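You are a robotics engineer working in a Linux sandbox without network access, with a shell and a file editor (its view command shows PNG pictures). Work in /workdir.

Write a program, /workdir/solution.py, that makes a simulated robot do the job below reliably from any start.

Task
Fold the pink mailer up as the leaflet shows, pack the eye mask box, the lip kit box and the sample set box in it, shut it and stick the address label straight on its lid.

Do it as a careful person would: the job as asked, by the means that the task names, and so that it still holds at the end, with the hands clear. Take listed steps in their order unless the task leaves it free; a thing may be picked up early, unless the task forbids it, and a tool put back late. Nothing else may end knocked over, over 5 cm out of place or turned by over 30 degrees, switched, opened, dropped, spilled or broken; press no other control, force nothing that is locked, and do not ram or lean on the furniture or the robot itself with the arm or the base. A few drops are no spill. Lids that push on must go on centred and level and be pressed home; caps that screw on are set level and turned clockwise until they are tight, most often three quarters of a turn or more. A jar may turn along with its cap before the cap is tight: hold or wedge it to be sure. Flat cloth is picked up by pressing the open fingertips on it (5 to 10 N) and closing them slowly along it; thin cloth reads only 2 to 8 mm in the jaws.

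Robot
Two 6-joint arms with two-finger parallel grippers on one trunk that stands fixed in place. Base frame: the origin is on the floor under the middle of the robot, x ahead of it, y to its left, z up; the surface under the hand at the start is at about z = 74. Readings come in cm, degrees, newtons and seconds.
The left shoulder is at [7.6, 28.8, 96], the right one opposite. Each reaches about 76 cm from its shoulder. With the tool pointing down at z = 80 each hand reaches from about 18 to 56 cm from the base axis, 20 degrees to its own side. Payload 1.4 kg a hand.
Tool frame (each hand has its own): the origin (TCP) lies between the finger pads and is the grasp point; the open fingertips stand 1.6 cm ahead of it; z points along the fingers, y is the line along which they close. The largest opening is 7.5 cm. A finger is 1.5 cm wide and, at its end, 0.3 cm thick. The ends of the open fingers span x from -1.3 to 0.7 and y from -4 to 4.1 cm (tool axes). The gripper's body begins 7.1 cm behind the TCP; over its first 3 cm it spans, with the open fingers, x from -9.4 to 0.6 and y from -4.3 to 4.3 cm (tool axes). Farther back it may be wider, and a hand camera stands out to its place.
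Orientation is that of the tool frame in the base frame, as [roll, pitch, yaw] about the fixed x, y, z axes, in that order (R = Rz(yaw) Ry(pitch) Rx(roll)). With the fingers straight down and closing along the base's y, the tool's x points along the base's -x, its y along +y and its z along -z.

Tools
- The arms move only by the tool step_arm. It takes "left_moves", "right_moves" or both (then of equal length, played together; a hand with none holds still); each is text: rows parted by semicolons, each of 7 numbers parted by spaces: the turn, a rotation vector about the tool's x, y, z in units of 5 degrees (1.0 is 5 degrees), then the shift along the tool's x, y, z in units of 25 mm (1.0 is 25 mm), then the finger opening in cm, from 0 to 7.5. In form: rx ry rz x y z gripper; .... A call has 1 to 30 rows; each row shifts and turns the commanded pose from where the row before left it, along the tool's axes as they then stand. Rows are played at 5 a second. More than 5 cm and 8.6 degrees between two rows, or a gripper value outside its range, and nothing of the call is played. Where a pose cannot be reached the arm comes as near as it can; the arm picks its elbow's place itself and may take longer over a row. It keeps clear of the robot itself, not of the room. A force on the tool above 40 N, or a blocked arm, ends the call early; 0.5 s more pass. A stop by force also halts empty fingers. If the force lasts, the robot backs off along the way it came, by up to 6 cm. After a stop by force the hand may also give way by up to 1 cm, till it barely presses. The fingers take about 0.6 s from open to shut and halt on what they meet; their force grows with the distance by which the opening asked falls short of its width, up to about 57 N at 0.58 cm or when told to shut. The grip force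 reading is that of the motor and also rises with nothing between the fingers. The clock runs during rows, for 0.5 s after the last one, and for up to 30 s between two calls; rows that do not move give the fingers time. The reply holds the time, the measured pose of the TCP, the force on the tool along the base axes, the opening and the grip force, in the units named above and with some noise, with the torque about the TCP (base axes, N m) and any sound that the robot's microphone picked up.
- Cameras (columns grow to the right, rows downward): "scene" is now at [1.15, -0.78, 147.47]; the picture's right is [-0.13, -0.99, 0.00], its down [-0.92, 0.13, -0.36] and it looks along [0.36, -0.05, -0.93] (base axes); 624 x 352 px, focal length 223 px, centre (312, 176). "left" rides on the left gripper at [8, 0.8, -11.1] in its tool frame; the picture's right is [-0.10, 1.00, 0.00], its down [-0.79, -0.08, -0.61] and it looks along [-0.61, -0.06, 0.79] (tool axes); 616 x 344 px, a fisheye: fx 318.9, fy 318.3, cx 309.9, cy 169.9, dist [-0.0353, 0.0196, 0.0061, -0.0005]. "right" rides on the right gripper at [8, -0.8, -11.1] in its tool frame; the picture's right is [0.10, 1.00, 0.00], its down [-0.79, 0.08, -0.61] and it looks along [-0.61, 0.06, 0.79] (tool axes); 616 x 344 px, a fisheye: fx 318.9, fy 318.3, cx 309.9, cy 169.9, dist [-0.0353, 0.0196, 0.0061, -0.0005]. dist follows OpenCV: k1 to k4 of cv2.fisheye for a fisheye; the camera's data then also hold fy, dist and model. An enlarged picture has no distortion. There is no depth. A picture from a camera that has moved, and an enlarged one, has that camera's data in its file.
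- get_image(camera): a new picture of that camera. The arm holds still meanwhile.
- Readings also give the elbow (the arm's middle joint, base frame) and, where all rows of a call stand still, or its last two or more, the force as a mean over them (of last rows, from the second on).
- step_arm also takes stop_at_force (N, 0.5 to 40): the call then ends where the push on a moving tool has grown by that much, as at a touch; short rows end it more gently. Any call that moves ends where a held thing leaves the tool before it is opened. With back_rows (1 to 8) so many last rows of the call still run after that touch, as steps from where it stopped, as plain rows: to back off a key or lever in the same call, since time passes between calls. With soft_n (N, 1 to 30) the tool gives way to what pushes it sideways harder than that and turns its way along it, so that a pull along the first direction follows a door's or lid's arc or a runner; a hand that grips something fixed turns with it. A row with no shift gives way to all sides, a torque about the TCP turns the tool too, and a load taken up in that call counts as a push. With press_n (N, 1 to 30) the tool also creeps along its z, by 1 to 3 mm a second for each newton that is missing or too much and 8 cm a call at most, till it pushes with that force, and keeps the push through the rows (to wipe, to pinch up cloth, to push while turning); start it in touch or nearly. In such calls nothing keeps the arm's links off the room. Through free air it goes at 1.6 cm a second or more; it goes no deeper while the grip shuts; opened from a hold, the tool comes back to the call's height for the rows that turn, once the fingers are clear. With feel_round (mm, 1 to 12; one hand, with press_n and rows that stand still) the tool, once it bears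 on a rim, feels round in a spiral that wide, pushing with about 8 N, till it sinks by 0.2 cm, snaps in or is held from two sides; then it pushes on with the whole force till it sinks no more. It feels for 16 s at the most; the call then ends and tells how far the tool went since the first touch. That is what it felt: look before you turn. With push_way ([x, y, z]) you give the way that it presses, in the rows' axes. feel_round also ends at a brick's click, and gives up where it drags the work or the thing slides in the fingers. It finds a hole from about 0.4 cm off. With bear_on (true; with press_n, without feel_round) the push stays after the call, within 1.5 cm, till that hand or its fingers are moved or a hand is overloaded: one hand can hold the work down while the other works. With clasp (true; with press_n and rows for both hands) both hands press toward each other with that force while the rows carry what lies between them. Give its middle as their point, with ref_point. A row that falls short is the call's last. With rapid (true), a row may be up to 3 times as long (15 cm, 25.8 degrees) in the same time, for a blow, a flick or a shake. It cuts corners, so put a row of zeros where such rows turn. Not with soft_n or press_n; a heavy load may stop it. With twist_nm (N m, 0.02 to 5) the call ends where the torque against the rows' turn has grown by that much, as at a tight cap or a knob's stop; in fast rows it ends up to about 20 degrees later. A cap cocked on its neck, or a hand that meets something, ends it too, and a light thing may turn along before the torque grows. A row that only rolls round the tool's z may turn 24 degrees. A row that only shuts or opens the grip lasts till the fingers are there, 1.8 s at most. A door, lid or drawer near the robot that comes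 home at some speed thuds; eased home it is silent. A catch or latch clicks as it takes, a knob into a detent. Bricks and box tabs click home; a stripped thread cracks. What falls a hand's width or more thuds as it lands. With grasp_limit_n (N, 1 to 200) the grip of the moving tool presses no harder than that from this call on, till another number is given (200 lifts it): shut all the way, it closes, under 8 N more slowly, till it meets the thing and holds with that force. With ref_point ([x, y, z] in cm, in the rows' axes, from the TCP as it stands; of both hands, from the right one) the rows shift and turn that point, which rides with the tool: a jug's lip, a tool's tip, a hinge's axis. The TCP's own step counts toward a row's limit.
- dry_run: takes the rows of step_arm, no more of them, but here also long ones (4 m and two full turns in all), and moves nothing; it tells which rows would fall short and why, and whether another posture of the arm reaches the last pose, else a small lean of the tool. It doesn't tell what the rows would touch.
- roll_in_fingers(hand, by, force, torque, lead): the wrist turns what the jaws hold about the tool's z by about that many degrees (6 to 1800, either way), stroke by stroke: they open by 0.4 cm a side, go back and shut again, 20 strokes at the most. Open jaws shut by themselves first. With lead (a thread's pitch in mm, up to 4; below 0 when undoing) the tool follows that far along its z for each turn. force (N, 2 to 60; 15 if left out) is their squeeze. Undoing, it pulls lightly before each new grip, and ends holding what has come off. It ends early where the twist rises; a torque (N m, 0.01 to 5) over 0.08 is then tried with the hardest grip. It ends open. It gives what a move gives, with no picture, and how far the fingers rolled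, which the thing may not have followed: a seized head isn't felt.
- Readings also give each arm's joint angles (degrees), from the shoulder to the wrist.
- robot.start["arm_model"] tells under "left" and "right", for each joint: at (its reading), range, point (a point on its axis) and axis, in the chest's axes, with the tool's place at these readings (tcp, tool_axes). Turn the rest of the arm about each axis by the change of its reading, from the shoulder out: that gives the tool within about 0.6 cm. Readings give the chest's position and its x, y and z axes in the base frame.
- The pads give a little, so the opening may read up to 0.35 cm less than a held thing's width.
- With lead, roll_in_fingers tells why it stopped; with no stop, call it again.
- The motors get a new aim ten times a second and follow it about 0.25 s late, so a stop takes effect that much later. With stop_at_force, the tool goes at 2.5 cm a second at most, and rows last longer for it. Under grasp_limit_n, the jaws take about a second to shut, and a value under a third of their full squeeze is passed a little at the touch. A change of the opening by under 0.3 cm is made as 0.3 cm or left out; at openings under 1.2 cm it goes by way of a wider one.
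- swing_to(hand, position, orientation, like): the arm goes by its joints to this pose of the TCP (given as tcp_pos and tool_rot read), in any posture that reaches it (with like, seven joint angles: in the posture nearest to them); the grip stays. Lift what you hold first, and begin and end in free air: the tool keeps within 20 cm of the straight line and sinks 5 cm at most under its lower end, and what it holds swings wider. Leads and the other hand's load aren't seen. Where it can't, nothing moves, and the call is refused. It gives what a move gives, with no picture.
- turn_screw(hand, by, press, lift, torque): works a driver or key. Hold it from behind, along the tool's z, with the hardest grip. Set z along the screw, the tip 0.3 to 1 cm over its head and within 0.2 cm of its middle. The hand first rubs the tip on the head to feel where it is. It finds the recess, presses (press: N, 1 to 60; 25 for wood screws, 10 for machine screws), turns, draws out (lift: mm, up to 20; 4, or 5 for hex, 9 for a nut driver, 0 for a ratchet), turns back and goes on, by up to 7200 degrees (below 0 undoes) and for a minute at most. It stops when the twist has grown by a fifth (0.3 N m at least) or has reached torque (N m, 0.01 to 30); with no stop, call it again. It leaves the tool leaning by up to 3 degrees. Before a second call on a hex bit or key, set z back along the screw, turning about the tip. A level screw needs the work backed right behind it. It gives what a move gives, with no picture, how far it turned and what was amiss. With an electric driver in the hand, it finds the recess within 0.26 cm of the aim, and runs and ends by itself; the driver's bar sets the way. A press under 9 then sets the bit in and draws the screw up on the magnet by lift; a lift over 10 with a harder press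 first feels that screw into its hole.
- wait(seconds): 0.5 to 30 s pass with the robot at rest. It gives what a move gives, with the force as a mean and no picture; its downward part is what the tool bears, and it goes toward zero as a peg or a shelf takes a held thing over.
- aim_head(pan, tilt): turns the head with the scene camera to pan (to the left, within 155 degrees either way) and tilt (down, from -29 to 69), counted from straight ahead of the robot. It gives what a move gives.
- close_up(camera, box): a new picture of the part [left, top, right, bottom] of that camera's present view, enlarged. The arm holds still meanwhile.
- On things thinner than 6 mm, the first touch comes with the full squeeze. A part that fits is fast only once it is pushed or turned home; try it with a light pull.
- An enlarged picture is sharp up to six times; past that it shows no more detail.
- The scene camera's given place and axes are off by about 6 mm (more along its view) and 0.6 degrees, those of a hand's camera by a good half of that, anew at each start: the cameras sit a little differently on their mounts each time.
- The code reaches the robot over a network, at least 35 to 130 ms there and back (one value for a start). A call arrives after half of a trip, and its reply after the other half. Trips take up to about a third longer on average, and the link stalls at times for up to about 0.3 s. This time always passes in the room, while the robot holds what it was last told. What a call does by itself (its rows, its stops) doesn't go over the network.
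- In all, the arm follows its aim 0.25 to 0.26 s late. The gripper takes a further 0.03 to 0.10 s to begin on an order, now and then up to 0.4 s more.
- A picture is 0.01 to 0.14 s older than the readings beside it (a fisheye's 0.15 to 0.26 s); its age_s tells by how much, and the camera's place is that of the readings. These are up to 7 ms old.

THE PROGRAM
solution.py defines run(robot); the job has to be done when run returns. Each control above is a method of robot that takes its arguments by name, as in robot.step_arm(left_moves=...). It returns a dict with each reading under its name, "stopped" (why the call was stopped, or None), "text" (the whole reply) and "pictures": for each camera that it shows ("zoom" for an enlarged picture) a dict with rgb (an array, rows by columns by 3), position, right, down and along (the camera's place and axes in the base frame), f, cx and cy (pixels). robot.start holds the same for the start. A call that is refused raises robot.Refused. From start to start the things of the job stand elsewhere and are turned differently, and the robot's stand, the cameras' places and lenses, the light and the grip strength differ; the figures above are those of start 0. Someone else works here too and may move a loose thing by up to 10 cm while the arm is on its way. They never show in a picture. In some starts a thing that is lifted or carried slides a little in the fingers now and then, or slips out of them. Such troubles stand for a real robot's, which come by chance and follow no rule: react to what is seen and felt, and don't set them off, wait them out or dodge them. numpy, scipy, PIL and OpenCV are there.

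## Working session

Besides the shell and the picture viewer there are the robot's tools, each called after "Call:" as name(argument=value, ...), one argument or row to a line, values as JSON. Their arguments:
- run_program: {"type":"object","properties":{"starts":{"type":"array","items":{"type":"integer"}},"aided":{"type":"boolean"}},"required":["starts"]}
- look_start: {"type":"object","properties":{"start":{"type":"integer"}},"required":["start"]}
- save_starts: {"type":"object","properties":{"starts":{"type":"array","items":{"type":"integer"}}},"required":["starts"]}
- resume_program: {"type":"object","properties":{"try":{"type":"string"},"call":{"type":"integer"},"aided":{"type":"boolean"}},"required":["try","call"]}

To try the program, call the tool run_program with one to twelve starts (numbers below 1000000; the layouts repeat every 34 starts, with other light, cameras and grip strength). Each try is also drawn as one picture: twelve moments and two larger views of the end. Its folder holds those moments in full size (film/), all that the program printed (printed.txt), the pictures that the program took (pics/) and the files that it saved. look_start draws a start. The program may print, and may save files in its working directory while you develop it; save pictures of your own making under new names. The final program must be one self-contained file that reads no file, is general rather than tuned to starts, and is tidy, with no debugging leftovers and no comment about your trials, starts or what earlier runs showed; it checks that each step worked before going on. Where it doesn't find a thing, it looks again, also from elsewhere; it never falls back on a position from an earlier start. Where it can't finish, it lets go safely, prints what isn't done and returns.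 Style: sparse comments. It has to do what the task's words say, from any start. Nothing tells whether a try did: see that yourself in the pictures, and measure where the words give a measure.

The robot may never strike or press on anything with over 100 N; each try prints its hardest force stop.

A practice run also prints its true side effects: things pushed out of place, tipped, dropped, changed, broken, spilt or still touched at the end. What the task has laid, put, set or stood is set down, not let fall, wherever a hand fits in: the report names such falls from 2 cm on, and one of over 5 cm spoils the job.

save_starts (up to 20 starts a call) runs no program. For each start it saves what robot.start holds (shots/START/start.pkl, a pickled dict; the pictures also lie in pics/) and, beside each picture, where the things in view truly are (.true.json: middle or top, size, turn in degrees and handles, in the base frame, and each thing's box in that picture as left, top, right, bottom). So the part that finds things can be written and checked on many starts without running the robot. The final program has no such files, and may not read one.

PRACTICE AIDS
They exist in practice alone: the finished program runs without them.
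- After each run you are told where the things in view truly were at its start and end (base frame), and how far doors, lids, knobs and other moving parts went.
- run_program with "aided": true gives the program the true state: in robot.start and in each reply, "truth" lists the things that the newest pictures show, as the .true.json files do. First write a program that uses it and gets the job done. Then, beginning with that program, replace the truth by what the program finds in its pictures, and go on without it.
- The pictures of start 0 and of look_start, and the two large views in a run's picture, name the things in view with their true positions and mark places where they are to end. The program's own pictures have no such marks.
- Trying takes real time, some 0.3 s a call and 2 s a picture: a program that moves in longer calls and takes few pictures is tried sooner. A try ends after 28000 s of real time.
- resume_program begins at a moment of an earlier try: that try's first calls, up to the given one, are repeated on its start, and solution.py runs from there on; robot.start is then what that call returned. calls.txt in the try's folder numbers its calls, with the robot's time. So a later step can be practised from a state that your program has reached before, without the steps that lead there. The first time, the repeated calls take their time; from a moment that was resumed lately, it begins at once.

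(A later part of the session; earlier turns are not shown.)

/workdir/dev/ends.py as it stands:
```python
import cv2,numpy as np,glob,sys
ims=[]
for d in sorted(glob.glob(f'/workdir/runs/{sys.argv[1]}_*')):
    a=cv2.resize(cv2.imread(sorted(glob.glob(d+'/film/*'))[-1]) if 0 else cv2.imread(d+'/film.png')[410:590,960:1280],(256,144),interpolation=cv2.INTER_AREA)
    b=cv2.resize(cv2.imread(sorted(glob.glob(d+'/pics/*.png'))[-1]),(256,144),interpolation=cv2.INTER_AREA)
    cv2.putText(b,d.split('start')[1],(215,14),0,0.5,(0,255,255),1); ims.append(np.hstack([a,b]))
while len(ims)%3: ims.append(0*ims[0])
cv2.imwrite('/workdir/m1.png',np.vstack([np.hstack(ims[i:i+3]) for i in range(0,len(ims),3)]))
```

View /workdir/m1.png

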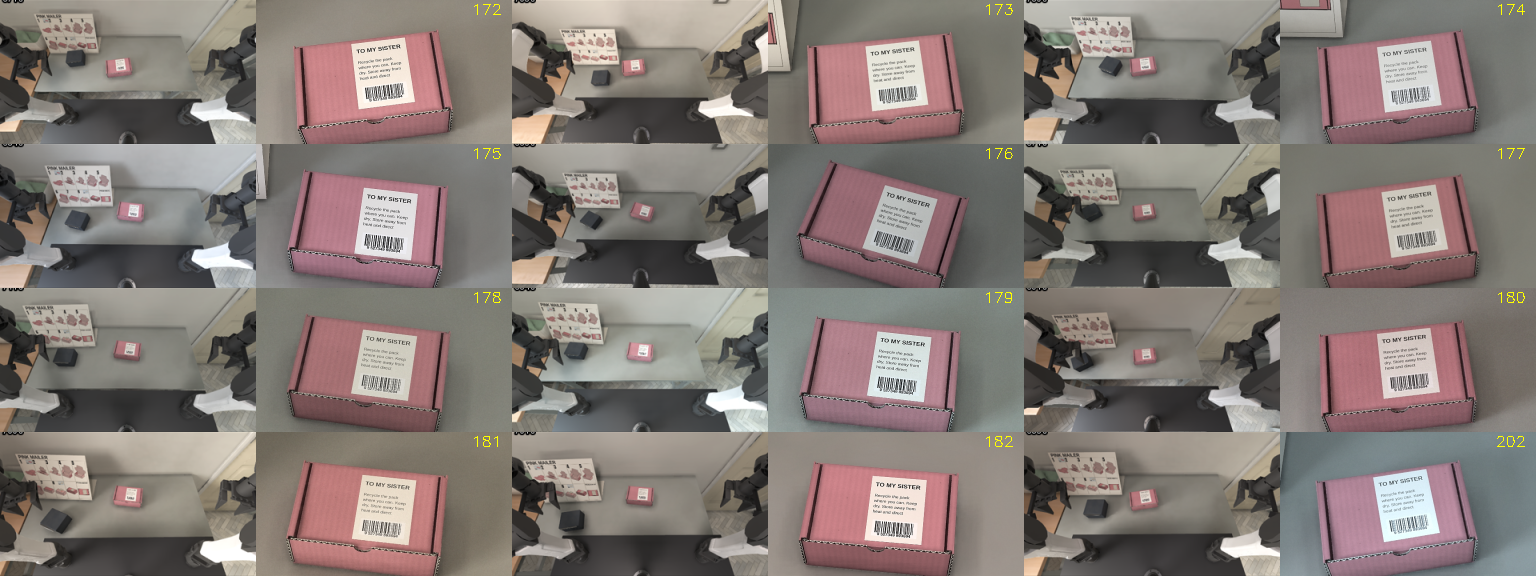

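Call:
run_program(
  starts=[183,184,185,186,187,188,189,190,191,192,193],
)

```text
start 183: the program ran to its end; ended at 660 s after 286 calls; force stops 0; side effects: none; picture: runs/133_start183/film.png
truly, at the start (base frame, cm): pink mailer middle [41.2, 1.5, 74.1], turned -96.0 degrees; eye mask box middle [37.9, -34.9, 74.8], turned 92.0 degrees; pink mailer inside top [41.6, 1.4, 74.3], turned -96.0 degrees; lip kit box middle [46.6, -30.1, 74.8], turned 76.0 degrees; sample set box middle [55.6, -30.6, 74.8], turned -32.0 degrees; address label middle [40.5, 35.6, 81.5], turned -91.0 degrees; pink mailer right inner wall middle [39.1, -17.8, 74.1], turned to 0.0 degrees (shut 90.0, open 0.0); pink mailer right wall top middle [39.5, -14.4, 74.1], turned to 0.0 degrees (shut 90.0, open 0.0); pink mailer right outer wall middle [39.8, -10.9, 74.1], turned to -0.0 degrees (shut 90.0, open 0.0); pink mailer right front ear middle [31.1, -9.1, 74.1], turned to -0.0 degrees (shut 90.0, open 0.0); pink mailer front wall middle [32.2, 2.4, 74.1], turned to 0.0 degrees (shut 90.0, open 0.0); pink mailer left front ear middle [33.5, 14.0, 74.1], turned to -0.0 degrees (shut 90.0, open 0.0); pink mailer right back ear middle [48.8, -11.0, 74.1], turned to 0.0 degrees (shut 90.0, open 0.0); pink mailer left outer wall middle [42.5, 13.9, 74.1], turned to -0.0 degrees (shut 90.0, open 0.0); pink mailer left wall top middle [42.9, 17.4, 74.1], turned to 0.0 degrees (shut 90.0, open 0.0); pink mailer left inner wall middle [43.2, 20.8, 74.1], turned to 0.0 degrees (shut 90.0, open 0.0)
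truly, at the end (base frame, cm): pink mailer middle [43.3, 6.5, 74.1], turned -83.0 degrees; address label middle [43.7, 5.2, 80.4], turned -84.0 degrees; label feeder middle [44.0, 35.5, 77.7], turned -91.0 degrees; pink mailer left wall top middle [42.3, 15.4, 80.5], turned to 83.7 degrees (shut 90.0, open 0.0); pink mailer left front ear middle [39.0, 15.0, 77.2], turned to 89.5 degrees (shut 90.0, open 0.0); pink mailer left outer wall middle [42.3, 15.7, 77.3], turned to 89.6 degrees (shut 90.0, open 0.0); pink mailer left inner wall middle [42.3, 15.0, 77.4], turned to 95.6 degrees (shut 90.0, open 0.0); pink mailer left lid wing middle [42.5, 14.1, 77.9], turned to 103.1 degrees (shut 90.0, open 0.0); mailer leaflet middle [62.1, 40.5, 87.3], turned -89.0 degrees
truly, parts that move: pink mailer right inner wall turns from 90 (shut) to 0 (open) degrees: 0 at the start, 0 to 109.8 on the way, 98.9 at the end; pink mailer right wall top turns from 90 (shut) to 0 (open) degrees: 0 at the start, 0 to 99.1 on the way, 80.4 at the end; pink mailer right outer wall turns from 90 (shut) to 0 (open) degrees: -0 at the start, -0.8 to 90.4 on the way, 89.6 at the end; pink mailer right front ear turns from 90 (shut) to 0 (open) degrees: -0 at the start, -0 to 172 on the way, 89.5 at the end; pink mailer front wall turns from 90 (shut) to 0 (open) degrees: 0 at the start, 0 to 89.5 on the way, 89.4 at the end; pink mailer left front ear turns from 90 (shut) to 0 (open) degrees: -0 at the start, -0 to 145.9 on the way, 89.5 at the end; pink mailer right back ear turns from 90 (shut) to 0 (open) degrees: 0 at the start, -1.2 to 137.5 on the way, 89.5 at the end; pink mailer left outer wall turns from 90 (shut) to 0 (open) degrees: -0 at the start, -0 to 90.4 on the way, 89.6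 at the end
The mailer is folded, packed, shut and labelled.

start 184: the program ran to its end; ended at 657 s after 286 calls; force stops 1, the hardest at 40 N; side effects: none; picture: runs/133_start184/film.png
truly, at the start (base frame, cm): pink mailer middle [36.2, 5.7, 74.1], turned -109.0 degrees; eye mask box middle [32.4, -28.8, 74.8], turned -92.0 degrees; pink mailer inside top [36.6, 5.6, 74.3], turned -109.0 degrees; lip kit box middle [55.9, -35.5, 74.8], turned -119.0 degrees; sample set box middle [47.4, -22.1, 74.8], turned 94.0 degrees; address label middle [45.2, 46.8, 81.5], turned -76.0 degrees; pink mailer left front ear middle [31.6, 19.7, 74.1], turned to -0.0 degrees (shut 90.0, open 0.0); pink mailer front wall middle [27.7, 8.7, 74.1], turned to 0.0 degrees (shut 90.0, open 0.0); pink mailer left outer wall middle [40.3, 17.5, 74.1], turned to -0.0 degrees (shut 90.0, open 0.0); pink mailer left wall top middle [41.5, 20.8, 74.1], turned to 0.0 degrees (shut 90.0, open 0.0); pink mailer left inner wall middle [42.6, 24.0, 74.1], turned to 0.0 degrees (shut 90.0, open 0.0); pink mailer right front ear middle [23.9, -2.3, 74.1], turned to -0.0 degrees (shut 90.0, open 0.0); pink mailer left back ear middle [48.5, 13.7, 74.1], turned to 0.0 degrees (shut 90.0, open 0.0); pink mailer back wall middle [44.7, 2.7, 74.1], turned to -0.0 degrees (shut 90.0, open 0.0); pink mailer right outer wall middle [32.0, -6.1, 74.1], turned to -0.0 degrees (shut 90.0, open 0.0); pink mailer right wall top middle [30.9, -9.3, 74.1], turned to 0.0 degrees (shut 90.0, open 0.0)
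truly, at the end (base frame, cm): pink mailer middle [43.4, 7.1, 74.1], turned -81.0 degrees; address label middle [43.8, 5.5, 80.4], turned -81.0 degrees; label feeder middle [48.7, 47.6, 77.7], turned -76.0 degrees; pink mailer left wall top middle [42.1, 16.0, 80.5], turned to 82.8 degrees (shut 90.0, open 0.0); pink mailer left front ear middle [38.8, 15.5, 77.2], turned to 89.5 degrees (shut 90.0, open 0.0); pink mailer left outer wall middle [42.1, 16.4, 77.3], turned to 89.6 degrees (shut 90.0, open 0.0); pink mailer left inner wall middle [42.2, 15.7, 77.4], turned to 96.5 degrees (shut 90.0, open 0.0); pink mailer left lid wing middle [42.4, 14.7, 77.9], turned to 103.1 degrees (shut 90.0, open 0.0)
truly, parts that move: pink mailer left front ear turns from 90 (shut) to 0 (open) degrees: -0 at the start, -0 to 166.6 on the way, 89.5 at the end; pink mailer front wall turns from 90 (shut) to 0 (open) degrees: 0 at the start, 0 to 89.5 on the way, 89.4 at the end; pink mailer left outer wall turns from 90 (shut) to 0 (open) degrees: -0 at the start, -0 to 90.6 on the way, 89.6 at the end; pink mailer left wall top turns from 90 (shut) to 0 (open) degrees: 0 at the start, 0 to 97.1 on the way, 82.8 at the end; pink mailer left inner wall turns from 90 (shut) to 0 (open) degrees: 0 at the start, 0 to 110.6 on the way, 96.5 at the end; pink mailer right front ear turns from 90 (shut) to 0 (open) degrees: -0 at the start, -0 to 172 on the way, 89.5 at the end; pink mailer left back ear turns from 90 (shut) to 0 (open) degrees: 0 at the start, -0.8 to 163.2 on the way, 89.5 at the end; pink mailer back wall turns from 90 (shut) to 0 (open) degrees: -0 at the start, -1.3 to 137.6 on the way, 90.9 at the end
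The mailer is folded, packed, shut and labelled.

start 185: the program ran to its end; ended at 660 s after 295 calls; force stops 0; side effects: none; picture: runs/133_start185/film.png
truly, at the start (base frame, cm): pink mailer middle [35.6, 5.3, 74.1], turned -76.0 degrees; eye mask box middle [36.7, -26.2, 74.8], turned -53.0 degrees; pink mailer inside top [36.0, 5.4, 74.3], turned -76.0 degrees; lip kit box middle [51.4, -26.2, 74.8], turned 109.0 degrees; sample set box middle [55.5, -15.7, 74.8], turned 99.0 degrees; address label middle [33.4, 37.5, 81.5], turned -75.0 degrees; pink mailer right inner wall middle [40.2, -13.6, 74.1], turned to 0.0 degrees (shut 90.0, open 0.0); pink mailer right wall top middle [39.4, -10.2, 74.1], turned to 0.0 degrees (shut 90.0, open 0.0); pink mailer right front ear middle [29.7, -8.1, 74.1], turned to -0.0 degrees (shut 90.0, open 0.0); pink mailer right outer wall middle [38.6, -6.8, 74.1], turned to -0.0 degrees (shut 90.0, open 0.0); pink mailer left outer wall middle [32.7, 17.5, 74.1], turned to -0.0 degrees (shut 90.0, open 0.0); pink mailer left wall top middle [31.8, 20.8, 74.1], turned to 0.0 degrees (shut 90.0, open 0.0); pink mailer left front ear middle [24.2, 14.5, 74.1], turned to -0.0 degrees (shut 90.0, open 0.0); pink mailer left inner wall middle [31.0, 24.2, 74.1], turned to 0.0 degrees (shut 90.0, open 0.0); pink mailer right back ear middle [47.1, -3.9, 74.1], turned to 0.0 degrees (shut 90.0, open 0.0); pink mailer left back ear middle [41.5, 18.7, 74.1], turned to 0.0 degrees (shut 90.0, open 0.0)
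truly, at the end (base frame, cm): pink mailer middle [42.9, 6.1, 74.1], turned -80.0 degrees; address label middle [43.2, 4.1, 80.4], turned -80.0 degrees; label feeder middle [36.8, 38.4, 77.7], turned -75.0 degrees; pink mailer left wall top middle [41.3, 15.0, 80.5], turned to 84.2 degrees (shut 90.0, open 0.0); pink mailer left outer wall middle [41.2, 15.3, 77.3], turned to 89.6 degrees (shut 90.0, open 0.0); pink mailer left inner wall middle [41.3, 14.6, 77.4], turned to 95.1 degrees (shut 90.0, open 0.0); pink mailer left lid wing middle [41.6, 13.7, 77.9], turned to 103.1 degrees (shut 90.0, open 0.0); mailer leaflet middle [65.0, 45.2, 87.3], turned -90.0 degrees
truly, parts that move: pink mailer right inner wall turns from 90 (shut) to 0 (open) degrees: 0 at the start, 0 to 105.1 on the way, 98.2 at the end; pink mailer right wall top turns from 90 (shut) to 0 (open) degrees: 0 at the start, 0 to 99.1 on the way, 81 at the end; pink mailer right front ear turns from 90 (shut) to 0 (open) degrees: -0 at the start, -0 to 172 on the way, 89.5 at the end; pink mailer right outer wall turns from 90 (shut) to 0 (open) degrees: -0 at the start, -2.3 to 90.4 on the way, 89.6 at the end; pink mailer left outer wall turns from 90 (shut) to 0 (open) degrees: -0 at the start, -0 to 90.4 on the way, 89.6 at the end; pink mailer left wall top turns from 90 (shut) to 0 (open) degrees: 0 at the start, 0 to 97.5 on the way, 84.2 at the end; pink mailer left front ear turns from 90 (shut) to 0 (open) degrees: -0 at the start, -0 to 156 on the way, 89.5 at the end; pink mailer left inner wall turns from 90 (shut) to 0 (open) degrees: 0 at the start, 0 to 109.8 on the way, 95.1 at the end
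The mailer is folded, packed, shut and labelled.

start 186: the program ran to its end; ended at 668 s after 302 calls; force stops 0; side effects: none; picture: runs/133_start186/film.png
truly, at the start (base frame, cm): pink mailer middle [38.5, 1.8, 74.1], turned -108.0 degrees; eye mask box middle [42.0, -28.5, 74.8], turned 6.0 degrees; pink mailer inside top [38.8, 1.6, 74.3], turned -108.0 degrees; lip kit box middle [43.9, -38.6, 74.8], turned -135.0 degrees; sample set box middle [62.3, -21.2, 74.8], turned -142.0 degrees; address label middle [33.3, 36.9, 81.5], turned -114.0 degrees; pink mailer front wall middle [29.9, 4.6, 74.1], turned to 0.0 degrees (shut 90.0, open 0.0); pink mailer right inner wall middle [32.3, -16.7, 74.1], turned to 0.0 degrees (shut 90.0, open 0.0); pink mailer right wall top middle [33.4, -13.4, 74.1], turned to 0.0 degrees (shut 90.0, open 0.0); pink mailer right outer wall middle [34.5, -10.1, 74.1], turned to -0.0 degrees (shut 90.0, open 0.0); pink mailer right back ear middle [43.2, -12.1, 74.1], turned to 0.0 degrees (shut 90.0, open 0.0); pink mailer right front ear middle [26.3, -6.5, 74.1], turned to -0.0 degrees (shut 90.0, open 0.0); pink mailer left front ear middle [33.7, 15.6, 74.1], turned to -0.0 degrees (shut 90.0, open 0.0); pink mailer right lid wing middle [52.2, -13.9, 74.1], turned to 0.0 degrees (shut 90.0, open 0.0); pink mailer left outer wall middle [42.4, 13.6, 74.1], turned to -0.0 degrees (shut 90.0, open 0.0); pink mailer back wall middle [47.1, -1.1, 74.1], turned to -0.0 degrees (shut 90.0, open 0.0)
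truly, at the end (base frame, cm): pink mailer middle [47.5, 0.3, 74.1], turned -97.0 degrees; address label middle [47.3, -1.8, 80.4], turned -96.0 degrees; label feeder middle [36.6, 35.5, 77.7], turned -114.0 degrees; pink mailer right wall top middle [46.4, -8.7, 80.5], turned to 82.4 degrees (shut 90.0, open 0.0); pink mailer right front ear middle [43.2, -8.3, 77.2], turned to 89.6 degrees (shut 90.0, open 0.0)
truly, parts that move: pink mailer front wall turns from 90 (shut) to 0 (open) degrees: 0 at the start, 0 to 89.5 on the way, 89.4 at the end; pink mailer right inner wall turns from 90 (shut) to 0 (open) degrees: 0 at the start, 0 to 110.9 on the way, 96.9 at the end; pink mailer right wall top turns from 90 (shut) to 0 (open) degrees: 0 at the start, 0 to 99.4 on the way, 82.4 at the end; pink mailer right outer wall turns from 90 (shut) to 0 (open) degrees: -0 at the start, -3.4 to 90.4 on the way, 89.6 at the end; pink mailer right back ear turns from 90 (shut) to 0 (open) degrees: 0 at the start, 0 to 155.4 on the way, 89.5 at the end; pink mailer right front ear turns from 90 (shut) to 0 (open) degrees: -0 at the start, -0 to 172 on the way, 89.6 at the end; pink mailer left front ear turns from 90 (shut) to 0 (open) degrees: -0 at the start, -0 to 160 on the way, 90 at the end; pink mailer right lid wing turns from 90 (shut) to 0 (open) degrees: 0 at the start, -19.5 to 172 on the way, 103.1 at the end
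The mailer is folded, packed, shut and labelled.

start 187: the program ran to its end; ended at 708 s after 296 calls; force stops 0; side effects: none; picture: runs/133_start187/film.png
truly, at the start (base frame, cm): pink mailer middle [41.2, 6.6, 74.1], turned -66.0 degrees; eye mask box middle [37.4, -18.9, 74.8], turned 92.0 degrees; pink mailer inside top [41.6, 6.7, 74.3], turned -66.0 degrees; lip kit box middle [61.9, -13.1, 74.8], turned -64.0 degrees; sample set box middle [59.2, -24.2, 74.8], turned 10.0 degrees; address label middle [39.7, 45.8, 81.5], turned -56.0 degrees; pink mailer left front ear middle [28.4, 13.6, 74.1], turned to -0.0 degrees (shut 90.0, open 0.0); pink mailer front wall middle [33.0, 3.0, 74.1], turned to 0.0 degrees (shut 90.0, open 0.0); pink mailer left outer wall middle [36.2, 18.0, 74.1], turned to -0.0 degrees (shut 90.0, open 0.0); pink mailer left wall top middle [34.8, 21.2, 74.1], turned to 0.0 degrees (shut 90.0, open 0.0); pink mailer left inner wall middle [33.4, 24.4, 74.1], turned to 0.0 degrees (shut 90.0, open 0.0); pink mailer left back ear middle [44.7, 20.8, 74.1], turned to 0.0 degrees (shut 90.0, open 0.0); pink mailer back wall middle [49.5, 10.2, 74.1], turned to -0.0 degrees (shut 90.0, open 0.0); pink mailer right front ear middle [37.7, -7.6, 74.1], turned to -0.0 degrees (shut 90.0, open 0.0); pink mailer right outer wall middle [46.2, -4.9, 74.1], turned to -0.0 degrees (shut 90.0, open 0.0); pink mailer right wall top middle [47.6, -8.1, 74.1], turned to 0.0 degrees (shut 90.0, open 0.0)
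truly, at the end (base frame, cm): address label middle [42.4, 4.6, 80.4], turned -80.0 degrees; label feeder middle [42.7, 47.8, 77.7], turned -56.0 degrees; pink mailer left wall top middle [40.6, 15.3, 80.5], turned to 82.1 degrees (shut 90.0, open 0.0); pink mailer left front ear middle [37.3, 14.8, 77.2], turned to 89.5 degrees (shut 90.0, open 0.0); pink mailer left outer wall middle [40.5, 15.6, 77.3], turned to 89.6 degrees (shut 90.0, open 0.0); pink mailer left inner wall middle [40.6, 14.9, 77.4], turned to 97.2 degrees (shut 90.0, open 0.0); pink mailer left lid wing middle [40.9, 14.0, 77.9], turned to 103.1 degrees (shut 90.0, open 0.0)
truly, parts that move: pink mailer left front ear turns from 90 (shut) to 0 (open) degrees: -0 at the start, -0 to 165 on the way, 89.5 at the end; pink mailer front wall turns from 90 (shut) to 0 (open) degrees: 0 at the start, 0 to 89.5 on the way, 89.4 at the end; pink mailer left outer wall turns from 90 (shut) to 0 (open) degrees: -0 at the start, -0 to 90.7 on the way, 89.6 at the end; pink mailer left wall top turns from 90 (shut) to 0 (open) degrees: 0 at the start, 0 to 92.6 on the way, 82.1 at the end; pink mailer left inner wall turns from 90 (shut) to 0 (open) degrees: 0 at the start, 0 to 108.1 on the way, 97.2 at the end; pink mailer left back ear turns from 90 (shut) to 0 (open) degrees: 0 at the start, -0.1 to 166.2 on the way, 89.5 at the end; pink mailer back wall turns from 90 (shut) to 0 (open) degrees: -0 at the start, -1.2 to 136.9 on the way, 90.9 at the end; pink mailer right front ear turns from 90 (shut) to 0 (open) degrees: -0 at the start, -0 to 171.9 on the way, 89.5 at the end
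The mailer is folded, packed, shut and labelled.

start 188: the program ran to its end; ended at 666 s after 299 calls; force stops 0; side effects: none; picture: runs/133_start188/film.png
truly, at the start (base frame, cm): pink mailer middle [34.5, -5.0, 74.1], turned -95.0 degrees; eye mask box middle [49.4, -32.0, 74.8], turned 175.0 degrees; pink mailer inside top [34.9, -5.0, 74.3], turned -95.0 degrees; lip kit box middle [35.8, -50.4, 74.8], turned 131.0 degrees; sample set box middle [28.0, -38.1, 74.8], turned 145.0 degrees; address label middle [29.2, 32.2, 81.5], turned -53.0 degrees; label feeder middle [32.0, 34.3, 77.7], turned -53.0 degrees; pink mailer right inner wall middle [32.6, -24.3, 74.1], turned to 0.0 degrees (shut 90.0, open 0.0); pink mailer right wall top middle [33.0, -20.9, 74.1], turned to 0.0 degrees (shut 90.0, open 0.0); pink mailer right outer wall middle [33.3, -17.4, 74.1], turned to -0.0 degrees (shut 90.0, open 0.0); mailer leaflet middle [56.5, 35.2, 87.3], turned -78.0 degrees; pink mailer right front ear middle [24.5, -15.7, 74.1], turned to -0.0 degrees (shut 90.0, open 0.0); pink mailer right back ear middle [42.2, -17.4, 74.1], turned to 0.0 degrees (shut 90.0, open 0.0); pink mailer left inner wall middle [36.3, 14.3, 74.1], turned to 0.0 degrees (shut 90.0, open 0.0); pink mailer left wall top middle [36.0, 10.9, 74.1], turned to 0.0 degrees (shut 90.0, open 0.0); pink mailer front wall middle [25.5, -4.1, 74.1], turned to 0.0 degrees (shut 90.0, open 0.0)
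truly, at the end (base frame, cm): pink mailer middle [42.7, 6.9, 74.1], turned -81.0 degrees; address label middle [43.2, 5.2, 80.4], turned -81.0 degrees; label feeder middle [32.0, 34.3, 77.7], turned -53.0 degrees; mailer leaflet middle [56.7, 35.2, 87.3], turned -77.0 degrees; pink mailer left wall top middle [41.3, 15.9, 80.5], turned to 83.0 degrees (shut 90.0, open 0.0); pink mailer left front ear middle [38.0, 15.3, 77.2], turned to 89.6 degrees (shut 90.0, open 0.0); pink mailer left outer wall middle [41.3, 16.2, 77.3], turned to 89.6 degrees (shut 90.0, open 0.0); pink mailer left inner wall middle [41.4, 15.5, 77.4], turned to 96.3 degrees (shut 90.0, open 0.0); pink mailer left lid wing middle [41.6, 14.5, 77.9], turned to 103.1 degrees (shut 90.0, open 0.0)
truly, parts that move: pink mailer right inner wall turns from 90 (shut) to 0 (open) degrees: 0 at the start, 0 to 105.6 on the way, 98 at the end; pink mailer right wall top turns from 90 (shut) to 0 (open) degrees: 0 at the start, 0 to 99.3 on the way, 81.2 at the end; pink mailer right outer wall turns from 90 (shut) to 0 (open) degrees: -0 at the start, -1.1 to 90.4 on the way, 89.6 at the end; pink mailer right front ear turns from 90 (shut) to 0 (open) degrees: -0 at the start, -0 to 172 on the way, 89.5 at the end; pink mailer right back ear turns from 90 (shut) to 0 (open) degrees: 0 at the start, -0.9 to 152.7 on the way, 89.5 at the end; pink mailer left inner wall turns from 90 (shut) to 0 (open) degrees: 0 at the start, 0 to 106.7 on the way, 96.3 at the end; pink mailer left wall top turns from 90 (shut) to 0 (open) degrees: 0 at the start, 0 to 97.5 on the way, 83 at the end; pink mailer front wall turns from 90 (shut) to 0 (open) degrees: 0 at the start, 0 to 90 on the way, 89.3 at the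 end
The mailer is folded, packed, shut and labelled.

start 189: the program ran to its end; ended at 655 s after 293 calls; force stops 0; side effects: none; picture: runs/133_start189/film.png
truly, at the start (base frame, cm): pink mailer middle [42.2, 10.4, 74.1], turned -98.0 degrees; eye mask box middle [54.5, -14.1, 74.8], turned 94.0 degrees; pink mailer inside top [42.6, 10.3, 74.3], turned -98.0 degrees; lip kit box middle [43.0, -39.4, 74.8], turned 141.0 degrees; sample set box middle [35.2, -22.7, 74.8], turned -170.0 degrees; address label middle [39.0, 46.6, 81.5], turned -83.0 degrees; pink mailer front wall middle [33.3, 11.7, 74.1], turned to 0.0 degrees (shut 90.0, open 0.0); pink mailer right inner wall middle [39.4, -8.8, 74.1], turned to 0.0 degrees (shut 90.0, open 0.0); pink mailer right wall top middle [39.9, -5.5, 74.1], turned to 0.0 degrees (shut 90.0, open 0.0); pink mailer left front ear middle [35.1, 23.2, 74.1], turned to -0.0 degrees (shut 90.0, open 0.0); pink mailer right front ear middle [31.7, 0.2, 74.1], turned to -0.0 degrees (shut 90.0, open 0.0); pink mailer right outer wall middle [40.4, -2.0, 74.1], turned to -0.0 degrees (shut 90.0, open 0.0); pink mailer left outer wall middle [44.1, 22.7, 74.1], turned to -0.0 degrees (shut 90.0, open 0.0); pink mailer left wall top middle [44.6, 26.2, 74.1], turned to 0.0 degrees (shut 90.0, open 0.0); pink mailer right back ear middle [49.3, -2.5, 74.1], turned to 0.0 degrees (shut 90.0, open 0.0); pink mailer back wall middle [51.2, 9.0, 74.1], turned to -0.0 degrees (shut 90.0, open 0.0)
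truly, at the end (base frame, cm): pink mailer middle [44.1, 6.6, 74.1], turned -81.0 degrees; address label middle [44.6, 4.8, 80.4], turned -79.0 degrees; label feeder middle [42.5, 47.0, 77.7], turned -83.0 degrees; pink mailer left wall top middle [42.6, 15.5, 80.5], turned to 82.7 degrees (shut 90.0, open 0.0); pink mailer left outer wall middle [42.5, 15.8, 77.3], turned to 89.6 degrees (shut 90.0, open 0.0); pink mailer left inner wall middle [42.6, 15.1, 77.4], turned to 96.6 degrees (shut 90.0, open 0.0); mailer leaflet middle [61.1, 45.1, 87.3], turned -92.0 degrees; pink mailer left lid wing middle [42.9, 14.2, 77.9], turned to 103.1 degrees (shut 90.0, open 0.0)
truly, parts that move: pink mailer front wall turns from 90 (shut) to 0 (open) degrees: 0 at the start, 0 to 89.5 on the way, 89.4 at the end; pink mailer right inner wall turns from 90 (shut) to 0 (open) degrees: 0 at the start, 0 to 108.5 on the way, 98.7 at the end; pink mailer right wall top turns from 90 (shut) to 0 (open) degrees: 0 at the start, 0 to 99 on the way, 80.5 at the end; pink mailer left front ear turns from 90 (shut) to 0 (open) degrees: -0 at the start, -0 to 168.9 on the way, 89.8 at the end; pink mailer right front ear turns from 90 (shut) to 0 (open) degrees: -0 at the start, -0 to 172 on the way, 89.5 at the end; pink mailer right outer wall turns from 90 (shut) to 0 (open) degrees: -0 at the start, -4.9 to 90.4 on the way, 89.6 at the end; pink mailer left outer wall turns from 90 (shut) to 0 (open) degrees: -0 at the start, -0 to 90.7 on the way, 89.6 at the end; pink mailer left wall top turns from 90 (shut) to 0 (open) degrees: 0 at the start, 0 to 98.6 on the way, 82.7 at the end
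The mailer is folded, packed, shut and labelled.

start 190: the program ran to its end; ended at 675 s after 303 calls; force stops 0; side effects: none; picture: runs/133_start190/film.png
truly, at the start (base frame, cm): pink mailer middle [41.3, 9.6, 74.1], turned -104.0 degrees; eye mask box middle [49.4, -19.9, 74.8], turned -33.0 degrees; pink mailer inside top [41.7, 9.5, 74.3], turned -104.0 degrees; lip kit box middle [38.2, -42.9, 74.8], turned -147.0 degrees; sample set box middle [53.9, -28.7, 74.8], turned 179.0 degrees; address label middle [47.1, 39.1, 81.5], turned -87.0 degrees; label feeder middle [50.6, 39.2, 77.7], turned -87.0 degrees; pink mailer left front ear middle [35.5, 23.1, 74.1], turned to -0.0 degrees (shut 90.0, open 0.0); pink mailer left inner wall middle [46.0, 28.5, 74.1], turned to 0.0 degrees (shut 90.0, open 0.0); pink mailer left wall top middle [45.2, 25.1, 74.1], turned to 0.0 degrees (shut 90.0, open 0.0); pink mailer left outer wall middle [44.3, 21.8, 74.1], turned to -0.0 degrees (shut 90.0, open 0.0); pink mailer front wall middle [32.6, 11.8, 74.1], turned to 0.0 degrees (shut 90.0, open 0.0)
truly, at the end (base frame, cm): pink mailer middle [43.6, 7.0, 74.1], turned -80.0 degrees; address label middle [43.9, 5.2, 80.4], turned -80.0 degrees; label feeder middle [50.6, 39.2, 77.7], turned -87.0 degrees; pink mailer left wall top middle [42.1, 15.9, 80.5], turned to 82.0 degrees (shut 90.0, open 0.0); pink mailer left front ear middle [38.8, 15.3, 77.2], turned to 89.5 degrees (shut 90.0, open 0.0); pink mailer left outer wall middle [42.0, 16.2, 77.3], turned to 89.6 degrees (shut 90.0, open 0.0); pink mailer left inner wall middle [42.2, 15.5, 77.4], turned to 97.3 degrees (shut 90.0, open 0.0); pink mailer left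 lid wing middle [42.4, 14.5, 77.9], turned to 103.1 degrees (shut 90.0, open 0.0)
truly, parts that move: pink mailer left front ear turns from 90 (shut) to 0 (open) degrees: -0 at the start, -0 to 151.3 on the way, 89.5 at the end; pink mailer left inner wall turns from 90 (shut) to 0 (open) degrees: 0 at the start, 0 to 110.6 on the way, 97.3 at the end; pink mailer left wall top turns from 90 (shut) to 0 (open) degrees: 0 at the start, 0 to 98.3 on the way, 82 at the end; pink mailer left outer wall turns from 90 (shut) to 0 (open) degrees: -0 at the start, -0 to 90.4 on the way, 89.6 at the end; pink mailer front wall turns from 90 (shut) to 0 (open) degrees: 0 at the start, 0 to 89.5 on the way, 89.3 at the end; pink mailer right front ear turns from 90 (shut) to 0 (open) degrees: -0 at the start, -0 to 172 on the way, 89.5 at the end; pink mailer right inner wall turns from 90 (shut) to 0 (open) degrees: 0 at the start, 0 to 104.7 on the way, 97.9 at the end; pink mailer right wall top turns from 90 (shut) to 0 (open) degrees: 0 at the start, 0 to 99.2 on the way, 81.4 at the end
The mailer is folded, packed, shut and labelled.

start 191: the program ran to its end; ended at 661 s after 290 calls; force stops 0; side effects: none; picture: runs/133_start191/film.png
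truly, at the start (base frame, cm): pink mailer middle [40.5, -7.6, 74.1], turned -91.0 degrees; eye mask box middle [44.8, -42.8, 74.8], turned -47.0 degrees; pink mailer inside top [40.9, -7.6, 74.3], turned -91.0 degrees; lip kit box middle [52.1, -28.2, 74.8], turned -44.0 degrees; sample set box middle [62.6, -27.4, 74.8], turned -10.0 degrees; address label middle [47.4, 30.6, 81.5], turned -76.0 degrees; pink mailer left front ear middle [31.9, 4.2, 74.1], turned to -0.0 degrees (shut 90.0, open 0.0); pink mailer front wall middle [31.5, -7.4, 74.1], turned to -0.0 degrees (shut 90.0, open 0.0); pink mailer left outer wall middle [40.8, 4.9, 74.1], turned to -0.0 degrees (shut 90.0, open 0.0); pink mailer left wall top middle [40.9, 8.4, 74.1], turned to 0.0 degrees (shut 90.0, open 0.0); pink mailer left inner wall middle [41.0, 11.8, 74.1], turned to 0.0 degrees (shut 90.0, open 0.0); pink mailer left back ear middle [49.7, 3.8, 74.1], turned to 0.0 degrees (shut 90.0, open 0.0); pink mailer right front ear middle [31.3, -19.0, 74.1], turned to -0.0 degrees (shut 90.0, open 0.0); pink mailer back wall middle [49.6, -7.8, 74.1], turned to -0.0 degrees (shut 90.0, open 0.0); pink mailer right outer wall middle [40.2, -20.1, 74.1], turned to -0.0 degrees (shut 90.0, open 0.0); pink mailer right wall top middle [40.1, -23.6, 74.1], turned to 0.0 degrees (shut 90.0, open 0.0)
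truly, at the end (base frame, cm): pink mailer middle [44.1, 6.9, 74.1], turned -82.0 degrees; address label middle [44.1, 5.0, 80.4], turned -82.0 degrees; label feeder middle [50.9, 31.5, 77.7], turned -76.0 degrees; pink mailer left wall top middle [42.9, 15.9, 80.5], turned to 81.3 degrees (shut 90.0, open 0.0); pink mailer left front ear middle [39.6, 15.4, 77.2], turned to 89.5 degrees (shut 90.0, open 0.0); pink mailer left outer wall middle [42.8, 16.2, 77.3], turned to 89.6 degrees (shut 90.0, open 0.0); pink mailer left inner wall middle [42.9, 15.5, 77.5], turned to 98.0 degrees (shut 90.0, open 0.0); pink mailer left lid wing middle [43.1, 14.5, 77.9], turned to 103.1 degrees (shut 90.0, open 0.0)
truly, parts that move: pink mailer left front ear turns from 90 (shut) to 0 (open) degrees: -0 at the start, -0 to 148.6 on the way, 89.5 at the end; pink mailer front wall turns from 90 (shut) to 0 (open) degrees: -0 at the start, -0 to 89.5 on the way, 89.4 at the end; pink mailer left outer wall turns from 90 (shut) to 0 (open) degrees: -0 at the start, -0 to 90.4 on the way, 89.6 at the end; pink mailer left wall top turns from 90 (shut) to 0 (open) degrees: 0 at the start, 0 to 94.4 on the way, 81.3 at the end; pink mailer left inner wall turns from 90 (shut) to 0 (open) degrees: 0 at the start, 0 to 110.6 on the way, 98 at the end; pink mailer left back ear turns from 90 (shut) to 0 (open) degrees: 0 at the start, -1.1 to 169.3 on the way, 89.5 at the end; pink mailer right front ear turns from 90 (shut) to 0 (open) degrees: -0 at the start, -0 to 172 on the way, 89.5 at the end; pink mailer back wall turns from 90 (shut) to 0 (open) degrees: -0 at the start, -1.3 to 137.6 on the way, 90.9 at the end
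The mailer is folded, packed, shut and labelled.

start 192: the program ran to its end; ended at 649 s after 284 calls; force stops 0; side effects: none; picture: runs/133_start192/film.png
truly, at the start (base frame, cm): pink mailer middle [35.6, 2.3, 74.1], turned -107.0 degrees; eye mask box middle [25.6, -27.9, 74.8], turned -86.0 degrees; pink mailer inside top [36.0, 2.2, 74.3], turned -107.0 degrees; lip kit box middle [37.1, -46.8, 74.8], turned 174.0 degrees; sample set box middle [37.1, -33.9, 74.8], turned 27.0 degrees; address label middle [40.7, 33.0, 81.5], turned -60.0 degrees; pink mailer front wall middle [26.9, 4.9, 74.1], turned to 0.0 degrees (shut 90.0, open 0.0); pink mailer right front ear middle [23.7, -6.3, 74.1], turned to -0.0 degrees (shut 90.0, open 0.0); pink mailer left front ear middle [30.3, 16.0, 74.1], turned to -0.0 degrees (shut 90.0, open 0.0); pink mailer right inner wall middle [30.0, -16.3, 74.1], turned to 0.0 degrees (shut 90.0, open 0.0); pink mailer right outer wall middle [32.0, -9.6, 74.1], turned to -0.0 degrees (shut 90.0, open 0.0); pink mailer left outer wall middle [39.1, 14.3, 74.1], turned to -0.0 degrees (shut 90.0, open 0.0); pink mailer right wall top middle [31.0, -13.0, 74.1], turned to 0.0 degrees (shut 90.0, open 0.0); pink mailer back wall middle [44.3, -0.2, 74.1], turned to -0.0 degrees (shut 90.0, open 0.0); pink mailer left wall top middle [40.1, 17.7, 74.1], turned to 0.0 degrees (shut 90.0, open 0.0); pink mailer right back ear middle [40.8, -11.3, 74.1], turned to 0.0 degrees (shut 90.0, open 0.0)
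truly, at the end (base frame, cm): pink mailer middle [43.5, 6.0, 74.1], turned -79.0 degrees; address label middle [43.7, 4.2, 80.4], turned -79.0 degrees; label feeder middle [43.7, 34.8, 77.7], turned -60.0 degrees; pink mailer left wall top middle [41.8, 14.9, 80.5], turned to 83.0 degrees (shut 90.0, open 0.0); pink mailer left front ear middle [38.5, 14.3, 77.2], turned to 89.5 degrees (shut 90.0, open 0.0); pink mailer left outer wall middle [41.7, 15.2, 77.3], turned to 89.6 degrees (shut 90.0, open 0.0); pink mailer left inner wall middle [41.9, 14.5, 77.4], turned to 96.3 degrees (shut 90.0, open 0.0); pink mailer left lid wing middle [42.1, 13.6, 77.9], turned to 103.1 degrees (shut 90.0, open 0.0); mailer leaflet middle [63.4, 36.2, 87.3], turned -90.0 degrees
truly, parts that move: pink mailer front wall turns from 90 (shut) to 0 (open) degrees: 0 at the start, 0 to 89.6 on the way, 89.3 at the end; pink mailer right front ear turns from 90 (shut) to 0 (open) degrees: -0 at the start, -0 to 172 on the way, 89.5 at the end; pink mailer left front ear turns from 90 (shut) to 0 (open) degrees: -0 at the start, -0 to 160.9 on the way, 89.5 at the end; pink mailer right inner wall turns from 90 (shut) to 0 (open) degrees: 0 at the start, 0 to 106.5 on the way, 98.4 at the end; pink mailer right outer wall turns from 90 (shut) to 0 (open) degrees: -0 at the start, -2.8 to 90.4 on the way, 89.6 at the end; pink mailer left outer wall turns from 90 (shut) to 0 (open) degrees: -0 at the start, -0 to 90.5 on the way, 89.6 at the end; pink mailer right wall top turns from 90 (shut) to 0 (open) degrees: 0 at the start, 0 to 98.5 on the way, 80.9 at the end; pink mailer back wall turns from 90 (shut) to 0 (open) degrees: -0 at the start, -1.6 to 135.9 on the way, 91 at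 the end
The mailer is folded, packed, shut and labelled.

start 193: the program ran to its end; ended at 647 s after 272 calls; force stops 0; side effects: none; picture: runs/133_start193/film.png
truly, at the start (base frame, cm): pink mailer middle [39.8, 2.9, 74.1], turned -83.0 degrees; eye mask box middle [34.3, -30.7, 74.8], turned -110.0 degrees; pink mailer inside top [40.2, 3.0, 74.3], turned -83.0 degrees; lip kit box middle [35.4, -44.8, 74.8], turned -157.0 degrees; sample set box middle [49.4, -29.1, 74.8], turned 48.0 degrees; address label middle [29.6, 33.4, 81.5], turned -54.0 degrees; label feeder middle [32.5, 35.5, 77.7], turned -54.0 degrees; pink mailer right inner wall middle [42.2, -16.3, 74.1], turned to 0.0 degrees (shut 90.0, open 0.0); pink mailer right wall top middle [41.8, -12.9, 74.1], turned to 0.0 degrees (shut 90.0, open 0.0); pink mailer right front ear middle [32.4, -9.7, 74.1], turned to -0.0 degrees (shut 90.0, open 0.0); pink mailer right outer wall middle [41.4, -9.5, 74.1], turned to -0.0 degrees (shut 90.0, open 0.0); pink mailer left inner wall middle [37.3, 22.2, 74.1], turned to 0.0 degrees (shut 90.0, open 0.0); mailer leaflet middle [57.8, 40.3, 87.3], turned -88.0 degrees; pink mailer left wall top middle [37.7, 18.8, 74.1], turned to 0.0 degrees (shut 90.0, open 0.0); pink mailer right back ear middle [50.1, -7.5, 74.1], turned to 0.0 degrees (shut 90.0, open 0.0); pink mailer left outer wall middle [38.2, 15.3, 74.1], turned to -0.0 degrees (shut 90.0, open 0.0)
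truly, at the end (base frame, cm): pink mailer middle [43.3, 6.5, 74.1], turned -81.0 degrees; address label middle [43.7, 4.9, 80.4], turned -81.0 degrees; label feeder middle [32.5, 35.5, 77.7], turned -54.0 degrees; mailer leaflet middle [57.8, 40.3, 87.3], turned -88.0 degrees; pink mailer left wall top middle [41.8, 15.4, 80.5], turned to 84.4 degrees (shut 90.0, open 0.0); pink mailer left outer wall middle [41.8, 15.7, 77.3], turned to 89.6 degrees (shut 90.0, open 0.0); pink mailer left inner wall middle [41.9, 15.0, 77.4], turned to 94.9 degrees (shut 90.0, open 0.0); pink mailer left lid wing middle [42.1, 14.1, 77.9], turned to 103.1 degrees (shut 90.0, open 0.0)
truly, parts that move: pink mailer right inner wall turns from 90 (shut) to 0 (open) degrees: 0 at the start, 0 to 104.4 on the way, 97.2 at the end; pink mailer right wall top turns from 90 (shut) to 0 (open) degrees: 0 at the start, 0 to 99.3 on the way, 82.1 at the end; pink mailer right front ear turns from 90 (shut) to 0 (open) degrees: -0 at the start, -0 to 172 on the way, 89.5 at the end; pink mailer right outer wall turns from 90 (shut) to 0 (open) degrees: -0 at the start, -2.1 to 90.4 on the way, 89.6 at the end; pink mailer left inner wall turns from 90 (shut) to 0 (open) degrees: 0 at the start, 0 to 107 on the way, 94.9 at the end; pink mailer left wall top turns from 90 (shut) to 0 (open) degrees: 0 at the start, 0 to 99.1 on the way, 84.4 at the end; pink mailer right back ear turns from 90 (shut) to 0 (open) degrees: 0 at the start, -1.1 to 157 on the way, 89.5 at the end; pink mailer left outer wall turns from 90 (shut) to 0 (open) degrees: -0 at the start, -0 to 90.4 on the way, 89.6 at the end
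The mailer is folded, packed, shut and labelled.
```

```bash
cd /workdir && python dev/ends.py 133; cmp solution.py dev/final_132.py && echo same
```

```text
same
```

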